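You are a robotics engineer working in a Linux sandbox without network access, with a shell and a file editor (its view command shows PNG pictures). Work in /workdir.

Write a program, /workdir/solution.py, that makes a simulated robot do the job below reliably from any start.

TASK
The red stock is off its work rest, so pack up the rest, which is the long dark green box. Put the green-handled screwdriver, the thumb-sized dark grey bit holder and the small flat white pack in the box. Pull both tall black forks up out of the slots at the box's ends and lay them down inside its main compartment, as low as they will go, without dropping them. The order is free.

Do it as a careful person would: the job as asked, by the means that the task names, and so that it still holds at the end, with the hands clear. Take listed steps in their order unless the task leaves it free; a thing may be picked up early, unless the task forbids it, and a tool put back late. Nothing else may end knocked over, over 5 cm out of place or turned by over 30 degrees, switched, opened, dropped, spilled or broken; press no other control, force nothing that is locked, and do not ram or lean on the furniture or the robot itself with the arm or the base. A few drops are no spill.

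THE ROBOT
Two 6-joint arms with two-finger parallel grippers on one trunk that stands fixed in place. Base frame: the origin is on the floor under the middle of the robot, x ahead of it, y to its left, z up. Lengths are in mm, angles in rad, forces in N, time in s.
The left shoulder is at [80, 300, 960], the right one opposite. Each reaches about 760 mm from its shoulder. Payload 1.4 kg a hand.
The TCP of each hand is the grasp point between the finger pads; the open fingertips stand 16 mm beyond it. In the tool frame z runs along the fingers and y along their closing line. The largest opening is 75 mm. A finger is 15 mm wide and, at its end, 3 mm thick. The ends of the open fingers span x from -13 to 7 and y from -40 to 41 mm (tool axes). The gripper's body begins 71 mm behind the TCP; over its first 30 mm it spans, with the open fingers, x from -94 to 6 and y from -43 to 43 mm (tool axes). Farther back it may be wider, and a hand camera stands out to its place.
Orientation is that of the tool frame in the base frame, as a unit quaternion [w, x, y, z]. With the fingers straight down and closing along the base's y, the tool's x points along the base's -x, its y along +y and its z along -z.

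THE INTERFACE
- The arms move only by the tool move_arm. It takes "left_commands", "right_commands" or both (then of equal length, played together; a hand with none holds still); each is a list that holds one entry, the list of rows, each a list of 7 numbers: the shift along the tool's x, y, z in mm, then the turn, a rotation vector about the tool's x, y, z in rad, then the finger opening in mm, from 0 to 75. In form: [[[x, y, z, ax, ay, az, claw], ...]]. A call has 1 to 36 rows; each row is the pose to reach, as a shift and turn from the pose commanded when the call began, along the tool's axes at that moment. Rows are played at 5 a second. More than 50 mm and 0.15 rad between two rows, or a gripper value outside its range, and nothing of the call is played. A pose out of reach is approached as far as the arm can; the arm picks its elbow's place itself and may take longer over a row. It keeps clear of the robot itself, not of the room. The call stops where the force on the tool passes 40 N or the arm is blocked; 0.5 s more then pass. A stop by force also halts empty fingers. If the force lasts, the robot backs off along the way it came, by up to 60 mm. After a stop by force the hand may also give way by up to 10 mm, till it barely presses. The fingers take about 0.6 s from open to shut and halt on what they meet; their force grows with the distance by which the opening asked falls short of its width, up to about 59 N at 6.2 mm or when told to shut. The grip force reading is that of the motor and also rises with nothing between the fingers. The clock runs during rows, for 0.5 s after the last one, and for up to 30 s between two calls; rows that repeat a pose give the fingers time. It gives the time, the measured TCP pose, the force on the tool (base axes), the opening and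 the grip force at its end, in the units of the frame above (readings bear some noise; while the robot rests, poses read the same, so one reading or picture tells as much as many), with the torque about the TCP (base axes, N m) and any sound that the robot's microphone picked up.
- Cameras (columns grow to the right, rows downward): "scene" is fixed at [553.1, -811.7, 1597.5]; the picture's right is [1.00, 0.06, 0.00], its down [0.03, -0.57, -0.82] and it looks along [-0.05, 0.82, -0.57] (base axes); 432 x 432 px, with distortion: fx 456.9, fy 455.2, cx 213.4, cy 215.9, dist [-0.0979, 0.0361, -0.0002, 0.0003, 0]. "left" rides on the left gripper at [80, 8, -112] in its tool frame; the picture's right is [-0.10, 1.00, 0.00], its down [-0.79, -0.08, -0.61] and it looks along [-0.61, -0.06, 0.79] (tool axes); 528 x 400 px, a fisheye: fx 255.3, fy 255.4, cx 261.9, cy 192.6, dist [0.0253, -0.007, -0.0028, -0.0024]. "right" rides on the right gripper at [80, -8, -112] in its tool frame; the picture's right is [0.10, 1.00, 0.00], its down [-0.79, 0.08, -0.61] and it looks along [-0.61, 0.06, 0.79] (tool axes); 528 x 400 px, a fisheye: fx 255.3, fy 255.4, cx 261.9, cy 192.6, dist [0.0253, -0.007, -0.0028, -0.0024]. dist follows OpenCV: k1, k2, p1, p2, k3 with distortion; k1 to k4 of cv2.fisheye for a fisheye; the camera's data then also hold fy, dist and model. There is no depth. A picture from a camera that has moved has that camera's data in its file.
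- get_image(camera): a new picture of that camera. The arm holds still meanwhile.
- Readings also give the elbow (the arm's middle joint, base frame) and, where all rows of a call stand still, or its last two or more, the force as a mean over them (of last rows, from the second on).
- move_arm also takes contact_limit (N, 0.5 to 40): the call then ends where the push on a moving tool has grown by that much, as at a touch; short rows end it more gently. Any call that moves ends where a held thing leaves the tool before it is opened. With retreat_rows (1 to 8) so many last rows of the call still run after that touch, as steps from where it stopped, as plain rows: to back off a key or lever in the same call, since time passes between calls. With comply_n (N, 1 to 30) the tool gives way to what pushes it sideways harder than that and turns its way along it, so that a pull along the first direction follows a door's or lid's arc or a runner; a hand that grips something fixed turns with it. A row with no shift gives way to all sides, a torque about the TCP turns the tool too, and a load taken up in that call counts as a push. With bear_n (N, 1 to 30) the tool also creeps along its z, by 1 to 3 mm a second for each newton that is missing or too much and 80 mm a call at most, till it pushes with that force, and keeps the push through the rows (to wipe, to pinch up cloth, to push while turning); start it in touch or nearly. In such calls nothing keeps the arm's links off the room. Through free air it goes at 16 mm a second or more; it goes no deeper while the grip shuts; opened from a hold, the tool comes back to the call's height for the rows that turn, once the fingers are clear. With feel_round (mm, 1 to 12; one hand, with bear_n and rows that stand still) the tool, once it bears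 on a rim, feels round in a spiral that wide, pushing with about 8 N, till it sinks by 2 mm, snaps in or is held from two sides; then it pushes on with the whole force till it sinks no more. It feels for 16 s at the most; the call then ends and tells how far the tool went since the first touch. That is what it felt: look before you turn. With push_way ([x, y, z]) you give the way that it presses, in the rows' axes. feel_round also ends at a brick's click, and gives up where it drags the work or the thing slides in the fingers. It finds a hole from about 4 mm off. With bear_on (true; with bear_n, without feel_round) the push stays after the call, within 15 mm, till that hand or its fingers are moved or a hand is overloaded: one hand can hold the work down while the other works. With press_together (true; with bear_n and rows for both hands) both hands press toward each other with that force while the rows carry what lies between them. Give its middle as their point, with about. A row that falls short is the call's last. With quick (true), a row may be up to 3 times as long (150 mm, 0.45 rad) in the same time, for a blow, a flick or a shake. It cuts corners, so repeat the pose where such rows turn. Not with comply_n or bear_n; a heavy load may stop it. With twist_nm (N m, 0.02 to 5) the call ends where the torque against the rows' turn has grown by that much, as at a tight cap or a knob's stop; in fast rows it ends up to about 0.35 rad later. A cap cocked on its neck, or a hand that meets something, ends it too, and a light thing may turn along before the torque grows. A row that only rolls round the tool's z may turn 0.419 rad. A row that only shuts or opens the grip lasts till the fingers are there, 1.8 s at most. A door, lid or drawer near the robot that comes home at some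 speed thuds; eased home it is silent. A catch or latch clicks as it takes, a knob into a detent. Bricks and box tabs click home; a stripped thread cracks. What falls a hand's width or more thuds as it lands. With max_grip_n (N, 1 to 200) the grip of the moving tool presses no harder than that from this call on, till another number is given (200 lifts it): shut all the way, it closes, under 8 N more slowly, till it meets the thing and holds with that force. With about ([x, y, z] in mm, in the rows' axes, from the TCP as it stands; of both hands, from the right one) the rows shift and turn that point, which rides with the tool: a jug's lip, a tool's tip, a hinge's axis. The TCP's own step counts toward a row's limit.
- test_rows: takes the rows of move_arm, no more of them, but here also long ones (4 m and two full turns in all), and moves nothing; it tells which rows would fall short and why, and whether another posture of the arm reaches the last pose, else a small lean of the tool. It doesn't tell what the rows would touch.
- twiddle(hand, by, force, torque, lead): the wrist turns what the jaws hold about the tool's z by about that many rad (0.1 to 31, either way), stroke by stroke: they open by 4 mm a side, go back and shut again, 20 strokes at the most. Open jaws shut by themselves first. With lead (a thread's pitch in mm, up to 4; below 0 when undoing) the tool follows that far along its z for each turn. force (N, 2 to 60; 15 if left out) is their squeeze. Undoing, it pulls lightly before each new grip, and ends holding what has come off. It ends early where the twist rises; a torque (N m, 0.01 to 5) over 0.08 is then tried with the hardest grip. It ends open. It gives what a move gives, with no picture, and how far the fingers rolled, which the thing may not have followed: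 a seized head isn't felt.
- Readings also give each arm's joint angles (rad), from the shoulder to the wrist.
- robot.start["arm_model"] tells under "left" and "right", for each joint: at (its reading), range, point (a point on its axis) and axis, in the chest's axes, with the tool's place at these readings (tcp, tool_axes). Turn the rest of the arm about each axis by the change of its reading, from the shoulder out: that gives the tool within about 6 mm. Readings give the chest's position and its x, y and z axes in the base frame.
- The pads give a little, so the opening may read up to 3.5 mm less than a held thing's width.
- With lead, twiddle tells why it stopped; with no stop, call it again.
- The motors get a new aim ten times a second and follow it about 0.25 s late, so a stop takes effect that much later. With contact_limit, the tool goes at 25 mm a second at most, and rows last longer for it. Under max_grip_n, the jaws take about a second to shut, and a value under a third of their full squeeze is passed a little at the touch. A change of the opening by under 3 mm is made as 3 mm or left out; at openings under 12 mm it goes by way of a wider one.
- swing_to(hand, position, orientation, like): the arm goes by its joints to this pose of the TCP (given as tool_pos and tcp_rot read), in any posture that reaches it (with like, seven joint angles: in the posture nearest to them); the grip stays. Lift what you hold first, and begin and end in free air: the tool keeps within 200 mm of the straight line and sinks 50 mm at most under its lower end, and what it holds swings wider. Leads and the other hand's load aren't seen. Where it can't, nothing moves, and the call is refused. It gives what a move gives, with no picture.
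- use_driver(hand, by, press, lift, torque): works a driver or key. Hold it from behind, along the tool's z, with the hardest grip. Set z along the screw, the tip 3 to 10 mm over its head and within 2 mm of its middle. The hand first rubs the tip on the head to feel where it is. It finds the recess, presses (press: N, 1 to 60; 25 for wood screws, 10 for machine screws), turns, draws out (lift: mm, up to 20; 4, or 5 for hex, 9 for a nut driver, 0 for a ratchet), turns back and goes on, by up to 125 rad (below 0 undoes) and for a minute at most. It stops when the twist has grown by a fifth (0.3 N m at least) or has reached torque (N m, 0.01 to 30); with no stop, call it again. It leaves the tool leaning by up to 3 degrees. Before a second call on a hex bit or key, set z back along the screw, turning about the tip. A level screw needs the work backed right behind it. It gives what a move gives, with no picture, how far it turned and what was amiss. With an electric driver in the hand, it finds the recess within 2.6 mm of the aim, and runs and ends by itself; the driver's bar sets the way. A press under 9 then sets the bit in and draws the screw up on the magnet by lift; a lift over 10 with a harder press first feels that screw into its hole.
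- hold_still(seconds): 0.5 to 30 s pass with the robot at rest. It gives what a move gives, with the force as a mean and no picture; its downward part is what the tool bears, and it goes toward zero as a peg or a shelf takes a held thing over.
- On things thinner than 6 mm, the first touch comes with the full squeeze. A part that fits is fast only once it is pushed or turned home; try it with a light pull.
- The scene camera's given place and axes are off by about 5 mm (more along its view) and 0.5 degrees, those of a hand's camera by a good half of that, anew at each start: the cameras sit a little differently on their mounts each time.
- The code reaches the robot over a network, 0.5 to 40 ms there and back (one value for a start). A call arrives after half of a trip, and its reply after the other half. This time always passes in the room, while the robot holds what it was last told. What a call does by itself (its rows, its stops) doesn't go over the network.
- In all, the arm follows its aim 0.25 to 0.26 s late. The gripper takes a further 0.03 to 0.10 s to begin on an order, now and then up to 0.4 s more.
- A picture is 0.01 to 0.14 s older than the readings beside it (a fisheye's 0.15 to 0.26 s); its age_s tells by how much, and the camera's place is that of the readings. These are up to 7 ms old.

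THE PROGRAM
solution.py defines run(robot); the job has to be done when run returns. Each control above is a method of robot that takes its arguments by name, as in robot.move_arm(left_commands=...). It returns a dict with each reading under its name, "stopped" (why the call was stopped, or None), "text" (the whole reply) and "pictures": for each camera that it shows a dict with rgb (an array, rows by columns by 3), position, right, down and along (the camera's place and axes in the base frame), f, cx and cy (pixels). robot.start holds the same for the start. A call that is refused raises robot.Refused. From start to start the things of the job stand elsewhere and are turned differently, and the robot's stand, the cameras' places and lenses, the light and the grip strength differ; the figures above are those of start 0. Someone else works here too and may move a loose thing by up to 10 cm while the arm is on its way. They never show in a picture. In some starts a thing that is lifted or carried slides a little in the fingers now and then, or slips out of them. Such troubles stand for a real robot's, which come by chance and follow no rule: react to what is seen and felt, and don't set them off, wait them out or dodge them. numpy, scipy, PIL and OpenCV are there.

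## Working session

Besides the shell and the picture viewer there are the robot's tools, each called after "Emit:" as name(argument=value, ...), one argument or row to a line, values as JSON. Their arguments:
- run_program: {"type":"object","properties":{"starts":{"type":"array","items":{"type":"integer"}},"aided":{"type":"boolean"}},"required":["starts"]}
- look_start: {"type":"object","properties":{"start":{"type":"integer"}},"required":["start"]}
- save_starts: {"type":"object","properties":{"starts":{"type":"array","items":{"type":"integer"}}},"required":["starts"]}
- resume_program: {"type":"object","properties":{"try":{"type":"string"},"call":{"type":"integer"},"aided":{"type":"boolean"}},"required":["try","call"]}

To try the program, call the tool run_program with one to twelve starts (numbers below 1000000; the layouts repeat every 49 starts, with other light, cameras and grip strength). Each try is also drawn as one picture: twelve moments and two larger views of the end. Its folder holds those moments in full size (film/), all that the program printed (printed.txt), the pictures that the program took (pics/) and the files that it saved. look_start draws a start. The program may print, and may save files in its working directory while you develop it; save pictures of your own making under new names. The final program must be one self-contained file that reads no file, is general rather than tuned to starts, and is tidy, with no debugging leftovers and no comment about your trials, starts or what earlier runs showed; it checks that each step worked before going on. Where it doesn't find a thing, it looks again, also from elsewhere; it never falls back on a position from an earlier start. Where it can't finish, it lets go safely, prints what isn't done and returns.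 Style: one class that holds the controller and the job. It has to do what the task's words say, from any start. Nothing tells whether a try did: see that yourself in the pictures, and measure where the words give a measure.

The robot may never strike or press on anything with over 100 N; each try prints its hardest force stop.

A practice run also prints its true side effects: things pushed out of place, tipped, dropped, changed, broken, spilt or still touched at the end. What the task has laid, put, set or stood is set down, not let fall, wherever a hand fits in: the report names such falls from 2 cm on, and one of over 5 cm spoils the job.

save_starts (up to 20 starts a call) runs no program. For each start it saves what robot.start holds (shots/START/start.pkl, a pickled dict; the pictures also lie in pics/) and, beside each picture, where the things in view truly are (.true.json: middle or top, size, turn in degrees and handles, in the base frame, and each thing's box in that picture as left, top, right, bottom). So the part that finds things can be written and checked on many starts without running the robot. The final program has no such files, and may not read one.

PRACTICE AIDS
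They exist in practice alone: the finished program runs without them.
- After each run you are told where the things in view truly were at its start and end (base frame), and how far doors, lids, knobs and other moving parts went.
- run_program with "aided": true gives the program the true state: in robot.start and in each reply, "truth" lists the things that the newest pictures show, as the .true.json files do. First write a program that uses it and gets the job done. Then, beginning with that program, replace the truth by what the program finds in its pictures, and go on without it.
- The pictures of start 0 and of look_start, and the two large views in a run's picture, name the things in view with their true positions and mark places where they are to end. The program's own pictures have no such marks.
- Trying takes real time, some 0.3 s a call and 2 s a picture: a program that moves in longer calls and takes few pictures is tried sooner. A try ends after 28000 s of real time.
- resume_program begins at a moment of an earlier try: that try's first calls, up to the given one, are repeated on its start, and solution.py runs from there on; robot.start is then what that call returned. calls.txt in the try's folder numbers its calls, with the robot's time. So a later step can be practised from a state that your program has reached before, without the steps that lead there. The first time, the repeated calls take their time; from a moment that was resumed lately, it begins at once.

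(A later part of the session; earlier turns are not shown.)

```bash
cd /workdir; cat src/see.py src/hands.py
```

```text
    # Seeing

    def look(self, camera):
        """A new picture with all that is needed to measure in it."""
        if camera in SIDE:
            self.call('hold_still', seconds=0.7)
        view = dict(self.call('get_image', camera=camera)['pictures'][camera], camera=camera, q=np.zeros(6))
        view['mount'] = shift(*view['position'])
        view['mount'][:3, :3] = Rotation.from_matrix(np.c_[view['right'], view['down'], view['along']]).as_matrix()
        if camera in SIDE:
            view['q'] = self.reading(camera)
            view['mount'] = inv(fk(SIDE[camera], view['q'])) @ view['mount']
        view['grey'] = 255 * (view['rgb'].mean(2).astype(np.float32) / 255) ** 0.65
        smooth = cv2.GaussianBlur(view['grey'], (0, 0), 0.7)
        view['slope'] = np.dstack([cv2.Sobel(smooth, -1, 1, 0), cv2.Sobel(smooth, -1, 0, 1)]) / 8
        view['mask'] = self.unhidden(view)
        return view

    def eyes(self, views, error=None, play=0.0):
        """The true poses of the cameras that took the pictures."""
        errors = np.array([(error or self.error)[view['camera']] for view in views])
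        side, q = np.array([SIDE.get(view['camera'], 0) for view in views]), np.array([view['q'] for view in views])
        tools = np.where(side[:, None, None], fk(side, q + sag(q) + errors[:, :6] + play), np.eye(4))
        return tools @ np.array([view['mount'] for view in views]) @ from_twist(errors[:, 6:])

    def unhidden(self, view):
        """The part of a picture that lies within the lens's circle and shows no part of the robot."""
        mask = np.zeros(view['grey'].shape, np.uint8)
        cv2.circle(mask, (int(view['cx']), int(view['cy'])), 288, 1, -1)
        to_eye = inv(self.eyes([view])[0])
        for hand in SIDE:
            for part in hand_parts(self.width(hand)):
                hide(view, mask, apply(to_eye @ self.pose(hand), part))
            for middle, radius in zip(apply(to_eye, self.balls(hand, self.joints(hand))), BALLS[:, 4]):
                if middle[2] > 2 * radius:
                    size = 1.2 * view['f'] * radius / np.linalg.norm(middle)
                    cv2.circle(mask, project(view, middle).astype(int).tolist(), int(size), 0, -1)
        return cv2.erode(mask, np.ones((11, 11)), borderValue=0)

    def fit(self, views, pose, edges, freedom, reaches=(6, 3, 2), matches=None, slop=1):
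        """A thing's pose refined on its edges, and the share of them that show.

        With rays matched between the pictures, the errors of arms and cameras are fitted as well."""
        known = np.concatenate(list(self.error.values()))
        spread = np.r_[np.array(freedom) + 1e-6, np.tile(slop * PLAY, len(views)), np.concatenate(list(CAMERAS.values()))]
        spread = spread[:None if matches else -len(known)]

        def unpack(x):
            error = dict(zip(CAMERAS, (x[-len(known):] if matches else known).reshape(-1, 12)))
            return pose @ from_twist(x[:6]), self.eyes(views, error, x[6:6 + 6 * len(views)].reshape(-1, 6)), error

        def residuals(x):
            T, eyes, _ = unpack(x)
            misses = [0.5 * edge_miss((inv(eyes) @ T)[owners], *found)] if len(owners) else []
            return 255 * np.concatenate(misses + ([ray_miss(eyes[matches[0]], matches[1])] if matches else [[]]))

        x, owners, expected = np.zeros(len(spread)), [], 1
        if matches:
            x = least_squares(residuals, x, spread, (16, 8, 4, 2, 1))
        for reach in reaches:
            T, eyes, _ = unpack(x)
            seen = [find_edges(view, inv(eye) @ T, edges, reach) for view, eye in zip(views, eyes)]
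            owners = np.repeat(np.arange(len(views)), [len(rays) for _, rays, _ in seen])
            found = [np.concatenate([each[k] for each in seen]) for k in (0, 1)]
            expected = sum(each[2] for each in seen)
            if len(owners) < 10:
                return pose, 0.0
            x = least_squares(residuals, x, spread, (reach / 3, reach / 4))
        T, _, self.error = unpack(x)
        return T, (abs(residuals(x)[:len(owners)]) < 0.6).sum() / expected

    def hunt(self, views, seeds, edges, reach, spans=(1.5, 4), size=240):
        """The pose whose outline stands out best, within `reach` (x, y and turn) of one of the seeds."""
        seeds, to_eyes = np.reshape(seeds, (-1, 4, 4)), inv(self.eyes(views))

        def poses(X):
            return seeds[X[..., 0].astype(int)] @ shift(X[..., 1], X[..., 2]) @ turn('z', X[..., 3])

        def score(X):
            return sum(contrast(view, T @ poses(X), edges, spans) for view, T in zip(views, to_eyes))

        return poses(search(score, [0, *np.negative(reach)], [len(seeds) - 0.01, *reach], size)[0])

    def locate(self, views, seeds, edges, reach, size, leading=None):
        """Hunts for a thing on a level top in the leading pictures, and fits it to all, either way round."""
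        pose = self.hunt(views[:leading], seeds, edges[::2], reach, (2, 6), size)
        reach = 0.2 * np.ptp(edges[:, 0, 0]), 6, 0.2
        ends = [self.hunt(views[:leading], pose @ turn('z', yaw), edges, reach, size=80) for yaw in (0, np.pi)]
        fits = [self.fit(views, T, edges, (3, 3, 1, 0, 0, 0.1), (8, 4, 2), slop=4) for T in ends]
        return max(fits, key=lambda fit: fit[1])

    def clearest(self, views, spot):
        """The pictures, beginning with the one that shows most round a spot and from closest by."""
        def merit(view):
            ring = apply(inv(self.eyes([view])[0]) @ spot, lathe([(20, 20), (20, 50)])).reshape(-1, 3)
            return sample(view['mask'], project(view, ring)).mean() ** 3 / np.linalg.norm(ring[0])

        return sorted(views, key=merit, reverse=True)

    def rest_edges(self):
        forks = np.concatenate([BOX_EDGES[:0]] + [moved(T, SHAPES[name]['edges']) for name, T in self.standing.items()])
        return np.r_[BOX_EDGES, forks[forks[:, 0, 2] > RIM + 5]]

    def find_box(self):
        """Finds the box roughly, anywhere on the bench ahead, from the scene camera."""
        views, edges = [self.look('scene')], self.rest_edges()
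        self.box = self.hunt(views, shift(620, range(-300, 301, 100), BENCH), edges[::4], (200, 70, 0.4), (3, 8), 1000)
        self.box = self.hunt(views, self.box, edges[::2], (60, 60, 0.2), size=600)
        self.box, share = self.fit(views, self.box, edges, (10, 10, 0, 0, 0, 0.03), (4, 2))
        self.note('box', share, to_twist(self.box))
        if share < 0.2:
            raise Trouble('the box is not to be seen')

    def check_box(self, views):
        """Makes sure that the box is where it was; if it is not, finds it again."""
        views, edges = views + [self.look('scene')], self.rest_edges()
        box, share = self.fit(views, self.box, edges, (5, 5, 0, 0, 0, 0.01))
        self.note('check box', share, to_twist(inv(self.box) @ box))
        if share < 0.3:
            other = self.hunt(views, self.box, edges[::3], (120, 120, 0.5), (2, 6), 600)
            other, better = self.fit(views, other, edges, (5, 5, 0, 0, 0, 0.02))
            box = other if better > share + 0.1 else box
        if np.linalg.norm(apply(box - self.box, [[0, -250, 0], [0, 250, 0]]), axis=1).max() > 6:
            self.box = box
            raise Trouble('the box has moved')

    def vantage(self, hand, eye, target, room=35.0):
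        """Brings a hand's camera close to `eye`, with `target` in the clear; both are in the box frame."""
        def score(q):
            T = fk(SIDE[hand], q)
            camera = inv(self.box) @ T @ shift(80, 0, -112)
            aim = unit(apply(inv(camera), [target])[:, 0]) @ unit(np.array([-0.25, 0, 1]))
            clear, slack = self.room(hand, T, 75.0)
            return (-np.linalg.norm(camera[:, :3, 3] - eye, axis=1) - 900 * (1 - aim)
                    + 10 * np.minimum(clear - room, 0) + 30 * np.minimum(slack - 6, 0))

        q, _ = search(score, *(np.array([[-50, -30, 35, -80, 15, -112], [70, 80, 150, 80, 165, 112]]) * DEG))
        self.go(hand, fk(SIDE[hand], q), room)
        return self.look(hand)

    def calibrate(self):
        """Shows each hand's camera the room in unlike postures and fits the errors of arms and cameras."""
        views, points, pairs, rays = [], [], [], []

        def add(view):
            views.append(view)
            points.append(features(view))
            for i, other in enumerate(points[:-1]):
                rays.extend(match(other, points[-1]))
                pairs.extend([(i, len(points) - 1)] * (len(rays) - len(pairs)))

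        def fit(views, reaches):
            return self.fit(views, self.box, self.rest_edges(), (20, 20, 2, 0, 0, 0.05), reaches,
                            (np.array(pairs), np.array(rays)))

        for hand, side in SIDE.items():
            for posture in POSTURES:
                self.go(hand, fk(side, posture), 45)
                add(self.look(hand))
            fit(views, ())
            self.box = self.hunt(views, self.box, self.rest_edges()[::3], (50, 50, 0.05))
            for y in (20, 130):
                add(self.vantage(hand, (-180, side * y, 290), (0, side * (100 - 2 * y), 20), 45))
            self.park(hand)
        self.box, share = fit(views, (8, 5, 3, 2))
        self.note('cal', share, to_twist(self.box), {k: np.r_[e[:6] / DEG, e[6:9]] for k, e in self.error.items()})
        if share < 0.25:
            raise Trouble('the hands do not see the box well')
        scene, edges = self.look('scene'), self.rest_edges()
        seen = self.hunt([scene], self.box, edges[::2], (50, 50, 0.06))
        seen, _ = self.fit([scene], seen, edges, (10, 10, 6, 0.01, 0.01, 0.03), (4, 3, 2))
        self.error['scene'][6:] = to_twist(inv(scene['mount']) @ self.box @ inv(seen) @ self.eyes([scene])[0])
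        return views

    def find_cans(self, views):
        """Finds the cans in the box, the clearer one first, and hides it from the search for the other."""
        views = [dict(view, mask=view['mask'].copy()) for view in views]
        missing = set(CANS)
        while missing:
            found = {}
            for name in missing:
                lying, edges = SHAPES[name]['lies'][0]
                pose, share = self.locate(views, self.box @ shift(0, range(-160, 161, 80), FLOOR), edges, (80, 55, np.pi), 600)
                found[name] = share, pose @ lying
            name = max(found, key=lambda name: found[name][0])
            share, pose = found[name]
            if share < 0.15:
                break
            missing.remove(name)
            self.packed[name] = inv(self.box) @ pose
            for view, eye in zip(views, self.eyes(views)):
                hide(view, view['mask'], apply(inv(eye) @ pose, 1.15 * SHAPES[name]['outer']))
        self.note('cans', {k: (T[:3, 3], np.arctan2(T[1, 2], T[0, 2]) / DEG) for k, T in self.packed.items()})
        self.map_box()

    def spots(self, views, dark, height):
        """Places on the strip, best first, where the pictures agree on something small, dark or pale, at a height."""
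        points, total, count = apply(inv(self.box) @ self.site, np.insert(STRIP, 2, height, -1)), 0, 0.5
        for view, eye in zip(views, inv(self.box) @ self.eyes(views)):
            size = int(45 * view['f'] / eye[2, 3])
            blobs = cv2.morphologyEx(cv2.GaussianBlur(view['grey'], (0, 0), 0.8),
                                     cv2.MORPH_BLACKHAT if dark else cv2.MORPH_TOPHAT, np.ones((size, size)))
            local = apply(inv(eye), points)
            pixels = project(view, local)
            seen = sample(view['mask'], pixels) * (local[..., 2] > 0)
            for level, margin in ((height, -12), (RIM, 4)):
                x, y, _ = np.moveaxis(points + (eye[:3, 3] - points) * (level - height) / (eye[2, 3] - height), -1, 0)
                seen *= rounded(x, y, 134, 293, 50) > margin
            total, count = total + seen * np.tanh(sample(blobs, pixels) / (100 if dark else 40)), count + seen
        score = ndimage.gaussian_filter(total / count, 1.5)
        peaks = (score == ndimage.maximum_filter(score, 13)) & (score > 0.2)
        return self.site @ shift(*STRIP[peaks][np.argsort(-score[peaks])].T)

    def find_item(self, name, views):
        """A small thing's pose on the strip, however it lies, or None."""
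        found = [(0.4, None)]
        others = [block for thing, block in self.blocks.items() if thing in ITEMS]
        for k, (attitude, edges) in enumerate(SHAPES[name]['lies']):
            spots = self.spots(views, name != 'pack', attitude[2, 3] * (2 if name == 'pack' else 1))
            reach = 0.5 * np.ptp(edges[:, 0, 0]) + 4
            for spot in [T for T in spots if all(block_distance(*block, T[:3, 3]) > 8 for block in others)][:3]:
                pose, share = self.locate(self.clearest(views, spot), spot @ turn('z', np.arange(8) * np.pi / 4), edges,
                                          (reach, 16, 0.45), 320, 1)
                self.note('candidate', name, round(share, 2), (inv(self.box) @ spot)[:2, 3], to_twist(inv(self.box) @ pose) * [1, 1, 1, 57.3, 57.3, 57.3], attitude[:3, 2])
                found.append((share - 0.1 * (k > 0), pose @ attitude))
        return max(found, key=lambda each: each[0])[1]

    def find_items(self, wanted):
        """Looks along the strip, from other places each time, for the small things not yet packed."""
        self.sweeps += 1
        views = []
        for y in np.arange(-290, 200, 140) + (0, 50, -50, 25)[self.sweeps % 4]:
            eye, target = apply(inv(self.box) @ self.site, [(-280, y, 270), (-220, y, 0)])
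            hand = 'left' if self.site[1, 3] + y > 0 else 'right'
            self.park(OTHER[hand])
            views.append(self.vantage(hand, eye, target))
        self.park(hand)
        views.append(self.look('scene'))
        for name in ITEMS:
            self.lying.pop(name, None)
            self.blocks.pop(name, None)
        for name in ITEMS:
            pose = None if name in self.packed else self.find_item(name, views)
            if pose is not None:
                self.lying[name], self.blocks[name] = pose, bounds(name, pose)
        if wanted not in self.lying:
            raise Trouble('it is not to be seen on the bench')

    def refind_item(self, name, views):
        """Where a small thing shows from close by; it may seem a little off in any direction."""
        attitude, edges = max(SHAPES[name]['lies'], key=lambda lie: lie[0][2, :3] @ self.lying[name][2, :3])
        before = self.lying[name] @ inv(attitude)
        spin = 0.1 * (name == 'pack' or attitude[2, 2] < 0.5)
        pose = self.hunt(views, before, edges, (8, 8, spin), size=64)
        pose, share = self.fit(views, pose, edges, (3, 3, 1, 0, 0, spin), (4, 2))
        self.note('refind', name, share, to_twist(inv(before) @ pose) * [1, 1, 1, 57.3, 57.3, 57.3])
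        if share < 0.3:
            raise Trouble('it is no longer where it was')
        sight = unit(pose[:3, 3] - self.eyes(views)[0, :3, 3])
        return shift(*sight * (sight @ (before - pose)[:3, 3])) @ pose @ attitude

    # Taking and putting

    def holder(self, name):
        return next((hand for hand, (thing, _) in self.held.items() if thing == name), None)

    def approach(self, hand, target, opening):
        """Goes to where the way into a tight place begins, and gives that way."""
        way = self.way_out(hand, target, opening)[::-1]
        self.go(hand, way[0])
        return way

    def withdraw(self, hand, least=4):
        self.follow(hand, self.way_out(hand, self.pose(hand), self.width(hand), least)[1:], give_up=40)

    def take(self, hand, name, pose, grasp, opening, locate):
        """Closes a hand on a thing, after a last look at it from close by."""
        self.grip(hand, opening)
        way = self.approach(hand, pose @ grasp, opening)
        seen = locate([self.look(hand)])
        way = seen @ inv(pose) @ way
        if np.linalg.norm((way[-1] - pose @ grasp)[:3, 3]) > 12:
            raise Trouble('it is no longer where it was')
        if not self.follow(hand, way[1:]) or self.settle(hand, way[-1]) > 7:
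            raise Trouble('the hand does not get to it')
        width = self.grip(hand, 0, max_grip_n=200 if name in FORKS else 30)
        if not -6 < width - np.ptp(SHAPES[name]['outer'] @ grasp[:3, 1]) < 3:
            self.grip(hand, opening)
            raise Trouble('the fingers did not close on it')
        self.held[hand] = name, grasp

    def lower(self, hand, target, within):
        """Brings a held thing down into the box, once it is seen that the box is still there."""
        way = self.approach(hand, target, self.width(hand))
        self.check_box([self.look(hand)])
        self.follow(hand, way[1:])
        miss = self.settle(hand, way[-1])
        self.check_hold(hand)
        self.note('lowered', miss)
        if miss > within:
            raise Trouble('something is in the way in the box')
```

```bash
cd /workdir; cat src/forks.py src/items.py src/job.py src/run.py; cat dev/debug.py dev/exp6.py
```

```text
    # The forks

    def resting_places(self, name, way):
        """The lowest poses in the box's empty half, from the near wall to the far one, in which a fork lies with its
        prongs toward `way` times y, even if it lands a little off; and a cost for the height of each."""
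        shape = SHAPES[name]
        points = np.r_[shape['outer'], shape['inner']] - [0, 0, FORK_MIDDLE]
        roll, pitch = np.mgrid[-8:17:4, -18:18.1:1.5].reshape(2, -1) * DEG
        tilts = turn('x', pitch) @ turn('y', roll) @ turn('x', -way * np.pi / 2)
        ground = height_map({thing: pose for thing, pose in self.packed.items() if thing != 'screwdriver'})
        swollen, walls = ndimage.maximum_filter(ground, 5), distance_field(BOX_HEIGHTS)
        found = {}
        for yaw in np.arange(-12, 13, 4) * DEG:
            turned = turn('z', yaw) @ tilts
            offsets = apply(turned, points)
            i, j = cells(offsets)
            for x, y in itertools.product(range(-20, 41, 10), range(-130, -59, 5)):
                at = i + int(x / CELL), j + int(y / CELL)
                heights = (swollen[at] - offsets[..., 2]).max(1)
                leaning = [(heights + off * turned[:, 2, 0]).argmin() for off in (-8, 8)]
                cost = (2 * heights + offsets[..., 2].max(1))[leaning].max() / 2 + 10 * abs(yaw)
                if cost < found.get(x, (200,))[0]:
                    heights = (ground[at] - offsets[..., 2]).max(1)
                    best = heights.argmin()
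                    pose = shift(x, y, heights[best]) @ turned[best] @ shift(z=-FORK_MIDDLE)
                    swept = apply(shift(z=8) @ tilted(pose, way, np.arange(0, 50, 15) * DEG), shape['outer'])
                    cost += 4 * max(8 - field_distance(walls, swept[swept[..., 2] > 28]).min(), 0)
                    if cost < found.get(x, (200,))[0]:
                        found[x] = cost, pose
        return [np.array([found[x][k] for x in sorted(found)]) for k in (1, 0)]

    def grasp_fitness(self, hand, name, grasps):
        """Whether the pads lie well on a fork, the palm clears it, and it can be pulled like that if this hand is to."""
        shape = SHAPES[name]
        pads = apply(grasps, [[-3, 0, 10], [-3, 0, -5]])[:, :, None, ::2]
        inset, inner = (np.linalg.norm(pads - shape[part][:, ::2], axis=-1).min(-1) for part in ('outer', 'inner'))
        value = 2 * np.minimum((inset * np.sign(9 - inner)).min(1) - 12, 0)
        value += 4 * np.minimum(-70 - apply(grasps, PALM)[..., 0].max(1), 0)
        if name in self.standing and hand == PULLS[name]:
            taking = self.box @ self.standing[name] @ grasps
            stages = np.array([taking @ shift(z=-40), taking, shift(z=PULL) @ taking])
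            value += fitness(*self.room(hand, stages, 60.0, skip=[name])).min(0)
        return value

    def plan_release(self, hand, name, places, grasp=None):
        """Chooses one of the places, the grasp unless it is given, and the way to lay a fork down.

        No hand fits over a flat fork that far out. So its far edge is set down first; then the jaws open and
        the near edge rides down the lower finger, which goes as deep as the wall allows."""
        rests, costs = places
        way, half = np.sign(rests[0, 1, 2]), np.array(FORKS[name], float)
        flank = half[:half[:, 1].argmax() + 1]

        def poses(X):
            which, up, out, dip, first, last = X[:, :6].T
            rest = self.box @ rests[which.astype(int)]
            held = edge_grasp(up, out, dip) if grasp is None else grasp + 0 * rest
            touch = tilted(rest, way, first) @ held
            crossing = held[:, 2, 3] - (held[:, 0, 3] + 54) * held[:, 2, 2] / held[:, 0, 2]
            edge = shift(-np.interp(crossing, flank[:, 1], flank[:, 0]), way * FORK_THICK / 2, crossing)
            free = from_twist(np.c_[0 * X[:, :3], X[:, 6:]]) @ touch
            free[:, :3, 3] = (tilted(rest, way, last) @ edge)[:, :3, 3]
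            return held, touch, free @ shift(3, -way * 37.5, -16)

        def score(X):
            held, touch, free = poses(X)
            stages = np.array([shift(z=20) @ touch, touch, between(touch, free, 3)[1], free, free @ shift(z=-15)])
            openings = np.array([25, 25, 50, 75, 75])[:, None]
            value = fitness(*self.room(hand, stages, openings, skip=[name])).min(0)
            value += self.grasp_fitness(hand, name, held) if grasp is None else 0
            return (value - costs[X[:, 0].astype(int)] - X[:, 5] / DEG - X[:, 4] / DEG / 10
                    - 3 * np.linalg.norm(X[:, 6:], axis=1))

        low = [0, 40, 22, -30 * DEG, 15 * DEG, 4 * DEG] + [-0.4] * 3
        high = [len(rests) - 0.01, 160, 42, 45 * DEG, 65 * DEG, 50 * DEG] + [0.4] * 3
        X, value = search(score, low, high, 240, 36)
        held, touch, free = (T[0] for T in poses(X[None]))
        self.note('release', name, hand, way, value, X * np.r_[1, 1, 1, [1 / DEG] * 6], apply(rests[int(X[0])], [[0, 0, 100]]))
        return {'hand': hand, 'rest': rests[int(X[0])], 'grasp': held, 'touch': touch, 'free': free, 'value': value,
                'excess': -value - costs.min()}

    def pull(self, hand, name, grasp):
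        """Takes a fork by its near edge and draws it straight up out of its slot."""
        def locate(views):
            self.check_box(views)
            box, share = self.fit(views, self.box, self.rest_edges(), (3, 3, 2, 0, 0, 0.005))
            self.note('slot', share, to_twist(inv(self.box) @ box))
            return box @ self.standing[name]

        self.take(hand, name, self.box @ self.standing[name], grasp, 60.0, locate)
        start = self.pose(hand)
        for _ in range(20):
            risen = self.pose(hand)[2, 3] - start[2, 3]
            if risen > PULL - 6:
                del self.standing[name]
                return
            self.follow(hand, [shift(z=min(risen + 14, PULL)) @ start])
        raise Trouble('it does not come out of its slot')

    def locate_held(self, hand, views):
        """Measures how a fork sits in the fingers, and tells how far that is from what was thought."""
        name, grasp = self.held[hand]
        edges = moved(inv(grasp), SHAPES[name]['edges'])
        pose, share = self.fit(views, self.pose(hand), edges, (4, 1, 4, 0.01, 0.1, 0.01))
        self.note('held', share, to_twist(inv(self.pose(hand)) @ pose) * np.r_[1, 1, 1, [1 / DEG] * 3])
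        self.held[hand] = name, grasp @ inv(pose) @ self.pose(hand)
        return self.miss(hand, pose)

    def hand_over(self, giver, grasp):
        """Passes a fork to the other hand, which takes it by its other edge."""
        taker, (name, given) = OTHER[giver], self.held[giver]
        flip = turn('z', np.pi)

        def poses(X):
            return (self.box @ shift(*X[:, :3].T) @ turn('z', X[:, 3] - SIDE[giver] * np.pi / 2) @ turn('y', X[:, 4])
                    @ turn('x', X[:, 5]) @ shift(z=-FORK_MIDDLE))

        def score(X):
            value, arms = -np.linalg.norm(X[:, :3] - [-40, 0, 150], axis=1) / 20, []
            for hand, T, load in ((giver, poses(X) @ given, self.load(giver)), (taker, poses(X) @ flip @ grasp, None)):
                clear, slack = self.room(hand, np.array([T, T @ shift(z=-60)]), 75.0, load)
                value += fitness(clear - 25, slack - 8).min(0)
                arms.append(self.balls(hand, ik(SIDE[hand], T)))
            apart = np.linalg.norm(arms[0][:, :, None] - arms[1][:, None], axis=-1) - BALLS[:, 4] - BALLS[:, 4:]
            return value + np.minimum(apart.min((1, 2)) - 40, 0)

        X, value = search(score, (-260, -250, 130, -1, -1, -2), (40, 250, 350, 1, 1, 2), 240, 30)
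        self.note('hand over', value, X * np.r_[1, 1, 1, [1 / DEG] * 3])
        meeting = poses(X[None])[0] @ given
        self.go(giver, meeting)
        self.settle(giver, meeting, 4)
        pose = self.pose(giver) @ inv(given) @ flip
        self.blocks[name] = bounds(name, pose)

        def locate(views):
            seen, share = self.fit(views, pose, SHAPES[name]['edges'], (4, 4, 4, 0.02, 0.02, 0.02))
            self.note('offered', share, to_twist(inv(pose) @ seen) * np.r_[1, 1, 1, [1 / DEG] * 3])
            return seen

        self.take(taker, name, pose, grasp, 75.0, locate)
        del self.held[giver]
        for hand in (taker, giver):
            self.play(hand, self.pose(hand)[None])
        self.grip(giver, 75)
        self.follow(giver, self.pose(giver) @ shift(z=[-20, -40, -60, -80]), give_up=40)
        self.blocks[name] = bounds(name, self.pose(taker) @ inv(grasp))
        self.park(giver)
        del self.blocks[name]

    def pack_fork(self, name):
        ways = [self.resting_places(name, way) for way in (1, -1)]
        ways = [places for places in ways if len(places[1]) and places[1].min() < min(p[1].min(initial=200) for p in ways) + 20]

        def best(hand, grasp=None):
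            return max((self.plan_release(hand, name, places, grasp) for places in ways), key=lambda plan: plan['value'])

        if name in self.standing:
            hand = PULLS[name]
            self.park(OTHER[hand])
            plan = best(hand)
            grasp = plan['grasp']
            if plan['excess'] > 45:
                X, _ = search(lambda X: self.grasp_fitness(hand, name, edge_grasp(*X.T)) - abs(X[:, 0] - FORK_MIDDLE) / 20,
                              (60, 30, 0), (160, 42, 0.6))
                grasp = edge_grasp(*X)
            self.pull(hand, name, grasp)
        hand = self.holder(name)
        self.locate_held(hand, [self.look(hand), self.look('scene')])
        plan = best(hand, self.held[hand][1])
        if plan['excess'] > 55:
            self.hand_over(hand, best(OTHER[hand])['grasp'])
            hand = OTHER[hand]
            self.locate_held(hand, [self.look(hand), self.look('scene')])
            plan = best(hand, self.held[hand][1])
        self.lower(hand, plan['touch'], 22)
        self.peek(hand, 'fork')
        del self.held[hand]
        self.follow(hand, between(self.pose(hand), plan['free'], 7)[1:], 75, give_up=25)
        self.settle(hand, plan['free'], 4)
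        self.peek(hand, 'fork')
        self.follow(hand, plan['free'] @ shift(z=[-8, -16]))
        self.packed[name] = plan['rest']
        self.map_box()
        self.withdraw(hand)
        self.park(hand)
        self.peek(None, 'fork', 'range box', 'degreaser can', 'oil spray', 'driver')

    # The small things

    def plan_item(self, hand, name, room, place=None):
        """Chooses a place on the box's floor where the hand gets low enough, unless a place is given, and the grasp,
        unless the thing is held already."""
        pose, points, swollen = self.lying[name], SHAPES[name]['outer'], ndimage.maximum_filter(self.ground, 5)
        attitude = shift(*-pose[:3, 3]) @ pose
        lowest = FLOOR - apply(attitude, points)[:, 2].min()
        upright, grasp = abs(pose[2, 2]) > 0.7, self.held.get(hand, (name, None))[1]
        level = np.arctan2(*pose[1::-1, 0 if upright else 2])
        stride = np.pi / 2 if name == 'pack' else 1e-3 if upright else np.pi

        def poses(X):
            heading, pitch, lean, along, depth, x, y, yaw, tilt_x, tilt_y, fall = X.T
            yaw = yaw * np.sign(heading)
            heading = level + stride * np.floor(heading / stride)
            tool = turn('z', heading) @ turn('x', lean * (stride == np.pi)) @ turn('y', -pitch) @ DOWN
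            held = shift(z=along) @ inv(attitude) @ tool @ shift(3, 0, -depth)
            held = held if grasp is None else grasp + 0 * held
            rest = turn('x', tilt_x) @ turn('y', tilt_y) @ turn('z', yaw - heading) @ attitude
            rest[:, :3, 3] = np.c_[x, y, FLOOR + fall - apply(rest, points)[..., 2].min(1)]
            return held, rest if place is None else place + 0 * rest, np.ptp(held[:, :3, 1] @ points.T, axis=1)

        def score(X):
            held, rest, width = poses(X)
            value = fitness(*self.room(hand, self.box @ rest @ held, width + 14, skip=['strip', name]))
            if grasp is None:
                value += fitness(*self.room(hand, pose @ held, width + 26, skip=['strip', name]))
                value -= 0.1 * abs(X[:, 3]) + 0.5 * X[:, 4]
            spots = apply(rest, points)
            under = swollen[cells(spots)]
            value -= 2 * np.maximum(under - spots[..., 2], 0).max(1) + 40 * (under > 30).mean(1)
            tipped = abs(np.arcsin(0.999 * rest[:, 2, 2]) - np.arcsin(0.999 * attitude[2, 2]))
            return value - (rest[:, 2, 3] - lowest) - 20 * tipped

        low, high = np.array([(-2 * np.pi, 2 * np.pi), (-1.1, 1.1), (-0.5, 0.5), ITEMS[name], (0, 7), *room, (-0.3, 2.6),
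                              (-0.8, 0.8), (-0.8, 0.8), (1, 28)]).T
        X, value = search(score, low, high, 320, 50)
        held, rest, width = (each[0] for each in poses(X[None]))
        self.note('item', name, hand, value, X * [57.3, 57.3, 57.3, 1, 1, 1, 1, 57.3, 57.3, 57.3, 1])
        return {'hand': hand, 'rest': rest, 'grasp': held, 'width': width, 'value': value}

    def choose_item_plan(self, name):
        """The first good plan over the rooms and hands, or else the best one."""
        pose, holder, plans = self.lying[name], self.holder(name), []
        for room in STANDING_ROOM if abs(pose[2, 2]) > 0.7 else LYING_ROOM:
            between_y = pose[1, 3] + 2 * (self.box[1, 3] + np.mean(room[1]))
            for hand in [holder] if holder else sorted(SIDE, key=lambda hand: -SIDE[hand] * between_y):
                plans.append(self.plan_item(hand, name, room))
                if plans[-1]['value'] > -19:
                    return plans[-1]
            if max(plan['value'] for plan in plans) > -30:
                break
        return max(plans, key=lambda plan: plan['value'])

    def plan_relay(self, name):
        """Plans to move a thing along the bench, without turning it, to a free spot that both arms reach."""
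        pose = self.lying[name]
        x = self.site[0, 3] - 215
        places = [shift(x - pose[0, 3], y - pose[1, 3], 1) @ pose for y in (-40, 0, -80, 40, -120, 80)]
        others = [block for thing, block in self.blocks.items() if thing in ITEMS and thing != name]
        place = max(places, key=lambda T: min([70] + [block_distance(*block, T[:3, 3]) for block in others]))
        return self.plan_item('left' if pose[1, 3] > 0 else 'right', name, LYING_ROOM[0], inv(self.box) @ place)

    def move_item(self, name, plan):
        hand = plan['hand']
        if plan['value'] < -75:
            raise Trouble('no hand can carry it there')
        if not self.holder(name):
            self.park(OTHER[hand])
            self.take(hand, name, self.lying[name], plan['grasp'], plan['width'] + 26,
                      lambda views: self.refind_item(name, views))
            del self.blocks[name]
            self.withdraw(hand)
        self.lower(hand, self.box @ plan['rest'] @ plan['grasp'], 14)
        self.peek(hand, 'driver', 'patch pack', 'holder')
        del self.held[hand]
        self.follow(hand, self.pose(hand)[None], self.width(hand) + 4)
        self.grip(hand, plan['width'] + 14)
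        self.follow(hand, self.pose(hand) @ shift(z=[-12]))

    def pack_item(self, name):
        if name not in self.lying:
            self.find_items(name)
        plan = self.choose_item_plan(name)
        if plan['value'] < -35 and not self.holder(name) and abs(self.lying[name][1, 3]) > 125:
            relay = self.plan_relay(name)
            self.move_item(name, relay)
            self.blocks[name] = bounds(name, self.box @ relay['rest'])
            self.withdraw(relay['hand'])
            self.find_items(name)
            plan = self.choose_item_plan(name)
        self.move_item(name, plan)
        self.packed[name] = plan['rest']
        self.map_box()
        self.withdraw(plan['hand'])
        self.peek(plan['hand'], 'driver', 'patch pack', 'holder', 'range box')

    # The job

    def survey(self):
        """Finds the box, calibrates the arms and finds what is kept in the box."""
        self.find_box()
        self.blocks = {'strip': (self.box @ shift(-220), np.array([85, 400, 55])),
                       'left end': (self.box @ shift(0, 700), np.array([300, 350, 100])),
                       'right end': (self.box @ shift(0, -750), np.array([300, 350, 100]))}
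        for hand in SIDE:
            self.grip(hand, 75)
            self.play(hand, [shift(-15, 0, max(BENCH + 110 - self.pose(hand)[2, 3], 0)) @ self.pose(hand)])
        self.park('right')
        views = self.calibrate()
        self.site = self.box
        self.find_cans([view for view, eye in zip(views, inv(self.box) @ self.eyes(views)) if eye[0, 3] > -340])

    def recover(self):
        """Gets both hands into free air after a step has failed, and forgets where loose things were seen."""
        for hand in SIDE:
            if self.room(hand, self.pose(hand), self.width(hand), self.load(hand))[0] < 15:
                self.withdraw(hand, 2)
        self.lying = {name: pose for name, pose in self.lying.items() if self.holder(name)}

    def attempt(self, what, step, tries):
        for k in range(tries):
            try:
                if k:
                    self.recover()
                step()
                return True
            except (Trouble, self.robot.Refused) as trouble:
                print(f'{what}: {trouble}')
        return False

    def run(self):
        if self.attempt('survey', self.survey, 3):
            for name in [*ITEMS, *FORKS]:
                pack = self.pack_item if name in ITEMS else self.pack_fork
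                self.attempt(name, lambda: name in self.packed or pack(name), 4)
            for hand in SIDE:
                self.attempt(f'{hand} arm', lambda: self.park(hand), 2)
        left_out = [name for name in [*ITEMS, *FORKS] if name not in self.packed]
        print('Not packed: ' + ', '.join(left_out) if left_out else 'All is packed.')


def run(robot):
    Packer(robot).run()


import builtins, copy, pickle, time, traceback
LOG = open('debug.txt', 'w') if __name__ != 'mock' else None


def dprint(*a):
    builtins.print(*a, file=LOG, flush=True)


def print(*a):
    builtins.print(*a)
    if LOG: dprint('!!', *a)


np.set_printoptions(precision=1, suppress=True, linewidth=200)


class Debug(Packer):
    def __init__(self, robot):
        self.log = [('start', {}, robot.start, None)]
        self.clock = time.time()
        self.notes = {}
        super().__init__(robot)

    def call(self, name, **arguments):
        reply = super().call(name, **arguments)
        self.log.append((name, arguments, reply, dict(last={a: b for a, b in self.state.items() if a not in ('pictures', 'truth')},
                        error={h: e.copy() for h, e in self.error.items()}, box=self.box.copy(), blocks=dict(self.blocks), own=self.own())))
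        head = '%3d %4.0fs' % (len(self.log) - 1, time.time() - self.clock)
        if name == 'move_arm':
            h = 'left' if 'left_commands' in arguments else 'right'
            odd = [l for l in reply['text'].split('\n') if not l.startswith(('time', 'left_', 'right_', 'chest', 'left joints', 'right joints'))]
            dprint(head, h[0], 'n', len(arguments[h + '_commands'][0]), 'at', (inv(self.box) @ self.pose(h))[:3, 3], 'q', np.round(self.joints(h) / DEG), 'F', reply[h + '_wrist_force'],
                  'w', reply[h + '_grip_width'], reply[h + '_grip_force'], reply['stopped'] or '', odd or '')
        else:
            dprint(head, name, arguments)
        return reply

    def own(self):
        return copy.deepcopy({k: v for k, v in self.__dict__.items() if k not in ('robot', 'state', 'log', 'clock', 'notes', 'field', 'ground')})

    def restore(self, folder, call):
        import glob
        x = pickle.load(open(glob.glob(f'/workdir/runs/{folder}/log.pkl')[0], 'rb'))
        self.log = x[:call + 1]
        x = x[min(call + 1, len(x) - 1)][3]
        self.__dict__.update(x.get('own') or {k: x[k] for k in ('error', 'box', 'blocks')})
        self.map_box()

    def peek(self, hand, *names):
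        if hand: self.look(hand)
        self.look('scene')
        self.where(*names)

    def where(self, *names):
        truth = next((r['truth'] for _, _, r, _ in self.log[::-1] if r.get('truth')), None)
        if not truth: return
        box = np.array(self.truth('range box')['centre']) * [1, 1, 0] + [0, 0, 900]
        for t in truth:
            if any(n in t['name'] for n in names):
                dprint('   = %-20s' % t['name'], np.array(t['centre']) - (box if 'box' not in t['name'] else 0), {k: t[k] for k in ('yaw', 'tilt', 'foot_top_z', 'now') if k in t})

    def note(self, name, *values):
        self.notes.setdefault(name, []).append((len(self.log) - 1,) + values)
        if name != 'candidate' or values[1] > 0.35: dprint('   #', name, *values)

    def truth(self, name):
        for _, _, reply, _ in self.log[::-1]:
            for t in reply.get('truth') or []:
                if name in t['name']:
                    return t

    def dump(self):
        pickle.dump(self.log, open('log.pkl', 'wb'))
        pickle.dump(self.notes, open('notes.pkl', 'wb'))


RESUME = None


def run(robot):
    p = Debug(robot)
    try:
        if robot.start['time'] > 1:
            p.restore(*RESUME)
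            p.survey = lambda: None
        p.run()
    except Exception:
        print(traceback.format_exc()[-700:])
    builtins.print('tops', [p.truth(n)['foot_top_z'] for n in ('wide rest', 'narrow rest')], '%.0f s real' % (time.time() - p.clock))
    p.dump()
```

```bash
cd /workdir; ls dev runs
```

```text
dev:
al.py
al6.pkl
ba.py
ba6.pkl
ba8.pkl
basic.py
c9:11.pkl
c9:14.pkl
c9:5.pkl
cal.py
cal6.pkl
cal9:11.pkl
cal9:14.pkl
cal9:5.pkl
cloud9:11.npy
cloud9:14.npy
cloud9:5.npy
common.py
debug.py
dq.py
errfit.py
exp1.py
exp2.py
exp3.py
exp4.py
exp5.py
exp6.py
explore1.py
explore2.py
explore3.py
fit2d.py
geo.py
good_016.py
kin.py
lag.py
lag2.py
lib.py
mfit.pkl
mfit.py
mfit2.py
mock.py
mockrun.py
ov.py
replay.py
study.py
t1.py
t10.py
t11.py
t12.py
t13.py
t14.py
t15.py
t16.py
t17.py
t18.py
t19.py
t2.py
t20.py
t21.py
t22.py
t23.py
t24.py
t25.py
t26.py
t27.py
t28.py
t29.py
t3.py
t30.py
t31.py
t32.py
t33.py
t34.py
t35.py
t36.py
t37.py
t38.py
t39.py
t4.py
t40.py
t41.py
t42.py
t43.py
t44.py
t45.py
t46.py
t47.py
t48.py
t49.py
t5.py
t50.py
t51.py
t52.py
t6.py
t7.py
t8.py
t9.py
tri.py

runs:
003_start13
005_start0
006_start0
007_start14
008_start14
009_start11
009_start14
009_start5
010_start14
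011_start14
012_start14
013_start14
014_start11
014_start14
015_start0
015_start11
015_start14
016_start16
016_start24
016_start3
016_start37
016_start4
016_start5
016_start8
016_start9
```

```bash
cd /workdir; ls runs/016_start4 runs/016_start4/film; cat dev/t44.py dev/t45.py dev/t52.py dev/t35.py dev/mockrun.py dev/mock.py dev/common.py
```

```text
runs/016_start4:
calls.txt
debug.txt
film
film.png
log.pkl
notes.pkl
pics
printed.txt
solution.py

runs/016_start4/film:
00_0s.png
01_31s.png
02_88s.png
03_172s.png
04_258s.png
05_320s.png
06_451s.png
07_564s.png
08_650s.png
09_690s.png
10_767s.png
11_792s.png
from common import *
import sys
for run in sys.argv[1:]:
    L=log(run); last=None; s=run+': '
    for i,(n,k,r,x) in enumerate(L):
        for t in r.get('truth') or []:
            if t['name']=='green range box':
                c=(t['centre'][0],t['centre'][1],t['yaw'])
                if c!=last: s+=f'{i}{c} '; last=c
    print(s)
from t35 import *
for run,ids in (('16:4',(139,140,141,145)),('16:3',(139,140,141,202,203,204)),('16:8',(139,140,142)),('16:16',(143,144,146))):
    L=log(run); p=P(Still(L[0][2]))
    for i in ids:
        p.__dict__.update(L[i][3]['own']); p.state=L[i][3]['last']; h='left' if 'left_commands' in L[i][1] else 'right'
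        T=inv(p.box)@p.pose(h); pts=np.concatenate(hand_parts(p.width(h))); W=apply(T,pts)
        f=distance_field(BOX_HEIGHTS) if i==ids[0] else f
        d=field_distance(f,W); k=d.argmin(); B=apply(inv(p.box),p.balls(h,p.joints(h))); db=field_distance(f,B)-BALLS[:,4]; j=db.argmin()
        print(run,i,h,'tcp',T[:3,3],'z',T[:3,2].round(2).tolist(),'x',T[:3,0].round(2).tolist(),'| %.0f'%d[k],pts[k],W[k].round(),'| ball %.0f'%db[j],BALLS[j],B[j].round())
from t35 import *
ims=[]
for run in sys.argv[2:]:
    N=pickle.load(open(rundir(run)+'/notes.pkl','rb'))
    for n in N['refind']:
        if n[1]!=sys.argv[1]: continue
        p,(v,),Q=setup(run,(n[0],)); p.__dict__.update(log(run)[n[0]][3]['own'])
        a,e=SHAPES[n[1]]['lies'][0]; before=p.lying[n[1]]@inv(a); after=before@from_twist(n[3]/[1,1,1,57.3,57.3,57.3])
        im=up(tint(v),3); im=overlay(p,v,before,e,3,im); im=overlay(p,v,after,e,3,im,col=(0,0,255))
        u=(project(v,(inv(p.eyes([v])[0])@before@shift(z=15))[:3,3])*3).astype(int)
        im=np.pad(im,((200,200),(200,200),(0,0)))[u[1]+60:u[1]+340,u[0]+70:u[0]+330]
        ims.append(label(im,'%s %.2f'%(run,n[2])))
save('a',sheet(ims,6))
from replay import *
import sys
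class P(Packer):
    def note(s,*a): print('    ',*a)
def setup(run,ids):
    L=log(run); Q={p['i']:p for p in pics(run)}
    p=P(Still(L[0][2])); p.__dict__.update(L[ids[-1]+1][3]['own']); p.map_box()
    return p,[viewof(p,Q[i]) for i in ids],Q
if __name__=='__main__':
  ims=[]
  for run,ids in (('14:14',(50,53,56)),('14:14',(201,205,209)),('14:11',(50,54,57))):
    p,views,Q=setup(run,ids); print(run,ids,p.box[:3,3])
    print({t['name']:np.array(t['centre'])-p.box[:3,3] for t in Q[ids[0]]['truth'] if any(k in t['name'] for k in ('hex driver','bit holder','patch pack'))})
    others=[]; im=[None]*3
    for name in STOWING:
        t=time.time(); pose=p.find_item(name,views,others); print(name,None if pose is None else twist(inv(p.box)@pose),'%.1fs'%(time.time()-t))
        if pose is not None:
            others.append(bounds(name,pose))
            a,e=max(SHAPES[name]['lies'],key=lambda l:l[0][2,:3]@pose[2,:3])
            im=[overlay(p,v,pose@inv(a),e,2,i) for v,i in zip(views,im)]
    ims+=[i[:800] for i in im[1:]]
  save('a',cv2.resize(sheet(ims,2),None,fx=.7,fy=.7,interpolation=cv2.INTER_AREA))
import sys,os; sys.path.insert(0,'/workdir/dev')
from mock import *
from t26 import lying,truepose
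g={'__name__':'mock'}; exec(compile(open('/workdir/solution.py').read(),'/workdir/solution.py','exec'),g)
V=os.environ.get('V')
class M(g['Debug']):
    def find_box(p): p.box=shift(*p.truth('range box')['centre'][:2],900)
    def calibrate(p):
        for h in SIDE: p.park(h)
        return [dict(camera='left',q=PARKED,mount=np.eye(4))]
    def find_cans(p,v): p.packed={'degreaser':lying(24.8,1.6,26,26),'oil can':lying(0,112.5,-93,30.5)}; p.map_box()
    def look(p,c): return None
    def where(p,*a): pass
    def check_box(p,v): pass
    def plan_relay(p,name):
        r=super().plan_relay(name); p.moved={name:p.box@r['rest']}; return r
    moved={}
    def find_item(p,name,views):
        if name in p.moved: return p.moved[name]
        T=truepose(name,{t['name']:t for t in p.robot.start['truth']})
        return p.box@shift(-232,172,12.5)@turn('z',167.5*DEG)@turn('y',np.pi/2) if name=='screwdriver' else T
    def refind_item(p,name,views): return p.lying[name]
    def fit(p,views,pose,*a,**k): return pose,1.
    def hunt(p,views,pose,*a,**k): return pose
    def grip(p,hand,opening,**k):
        w=super().grip(hand,opening,**k)
        if opening==0: w=p.state[hand+'_grip_width']=p.expect
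        return w
    def take(p,hand,name,pose,grasp,*a):
        p.expect=np.ptp(SHAPES[name]['outer']@grasp[:3,1])-1; return super().take(hand,name,pose,grasp,*a)
    def call(p,name,**k):
        r=g['Packer'].call(p,name,**k); return r
    def follow(p,hand,path,*a,**k):
        c,s=p.room(hand,np.array(path),p.width(hand),p.load(hand),['strip'])
        if V: print('   follow',hand,np.round(c).astype(int),'slack %.0f'%s.min(),'%.0fs'%(time.time()-p.clock))
        return super().follow(hand,path,*a,**k)
    def pack_fork(p,name):
        if not os.environ.get('NF'): super().pack_fork(name)
    def dump(p): print('%.0fs'%(time.time()-p.clock))
import time
g['Debug']=M
for n in sys.argv[1:]: print('START',n); g['run'](Mock(int(n)))
"""kinematic stand-in for the robot: checks rows, plays them exactly"""
import sys; sys.path.insert(0,'/workdir/dev')
from lib import *
from common import load
class Mock:
    class Refused(Exception): pass
    def __init__(s,n):
        d,T=load(n); s.start=dict(d,truth=list(T.values())); s.st={k:v for k,v in d.items() if k!='pictures'}
    def reply(s): return dict(s.st,stopped=None,text='time')
    def hold_still(s,**k): return s.reply()
    def get_image(s,camera): return dict(pictures={camera:s.start['pictures'][camera]},text='taken')
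    def move_arm(s,**k):
        h='left' if 'left_commands' in k else 'right'; R=np.array(k[h+'_commands'][0]); assert len(R)<=36
        T=fk(SIDE[h],np.array(s.st[h+'_joint angles'])[JOINTS])@from_twist(np.r_[np.zeros((1,6)),R[:,:6]])
        d=to_twist(inv(T[:-1])@T[1:]); assert np.linalg.norm(d[:,:3],axis=1).max()<50 and np.linalg.norm(d[:,3:],axis=1).max()<.15,d
        q=ik(SIDE[h],T); assert (q>RANGE[:,0]).all() and (q<RANGE[:,1]).all() and (q[:,2]>BEND).all(),q/DEG
        s.st[h+'_joint angles']=list(np.insert(q[-1],2,0)); s.st[h+'_grip_width']=max(R[-1,6],20); return s.reply()
if __name__=='__main__':
    g={}; exec(compile(open('/workdir/solution.py').read(),'/workdir/solution.py','exec'),g)
    import os; os.chdir('/tmp')
    for n in sys.argv[1:]: g['run'](Mock(int(n)))
import pickle, json, glob, os, numpy as np, cv2
def starts():
    return sorted(int(os.path.basename(p)) for p in glob.glob('/workdir/shots/*') if os.path.exists(p+'/start.pkl'))
def load(s):
    d=pickle.load(open(f'/workdir/shots/{s}/start.pkl','rb'))
    T={}
    for c in ['scene','left','right']:
        for t in json.load(open(f'/workdir/shots/{s}/pics/000_{c}.true.json'))['things']:
            T.setdefault(t['name'],t)
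    return d,T
def save(name,rgb):
    cv2.imwrite(f'/workdir/view/{name}.png',np.ascontiguousarray(rgb[...,::-1]))
def up(rgb,k):
    return cv2.resize(rgb,None,fx=k,fy=k,interpolation=cv2.INTER_CUBIC)
def sheet(ims,n):
    h=max(i.shape[0] for i in ims); w=max(i.shape[1] for i in ims)
    rows=(len(ims)+n-1)//n
    o=np.zeros((rows*h,n*w,3),np.uint8)
    for k,i in enumerate(ims):
        o[k//n*h:k//n*h+i.shape[0],k%n*w:k%n*w+i.shape[1]]=i
    return o
def label(im,t):
    im=np.ascontiguousarray(im).copy()
    cv2.putText(im,str(t),(5,20),0,0.6,(255,255,0),2); return im
def rundir(n):
    n,_,s=str(n).partition(':'); return sorted(glob.glob(f'/workdir/runs/{int(n):03d}_'+(f'start{s}' if s else '*')))[0]
def log(n): return pickle.load(open(rundir(n)+'/log.pkl','rb'))
def pics(n):
    L=pickle.load(open(rundir(n)+'/log.pkl','rb')); o=[]
    for i,(name,k,r,x) in enumerate(L):
        if name=='get_image':
            c=k['camera']; p=dict(r['pictures'][c]); p.update(i=i,cam=c,state=x['last'],truth=r.get('truth')); o.append(p)
    return o
def gam(im,g=0.6): return (255*(im/255.)**g).astype(np.uint8)
def grid(im,x0,y0,sx,sy,step=20):
    im=np.ascontiguousarray(im).copy()
    for x in range(-1000,1400,step):
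        u=int(round((x-x0)/sx))
        if 0<=u<im.shape[1]: im[::4,u]=(255,0,0); cv2.putText(im,str(x),(u+1,10),0,0.35,(255,255,0))
        u=int(round((x-y0)/sy))
        if 0<=u<im.shape[0]: im[u,::4]=(255,0,0); cv2.putText(im,str(x),(0,u-1),0,0.35,(255,255,0))
    return im
```

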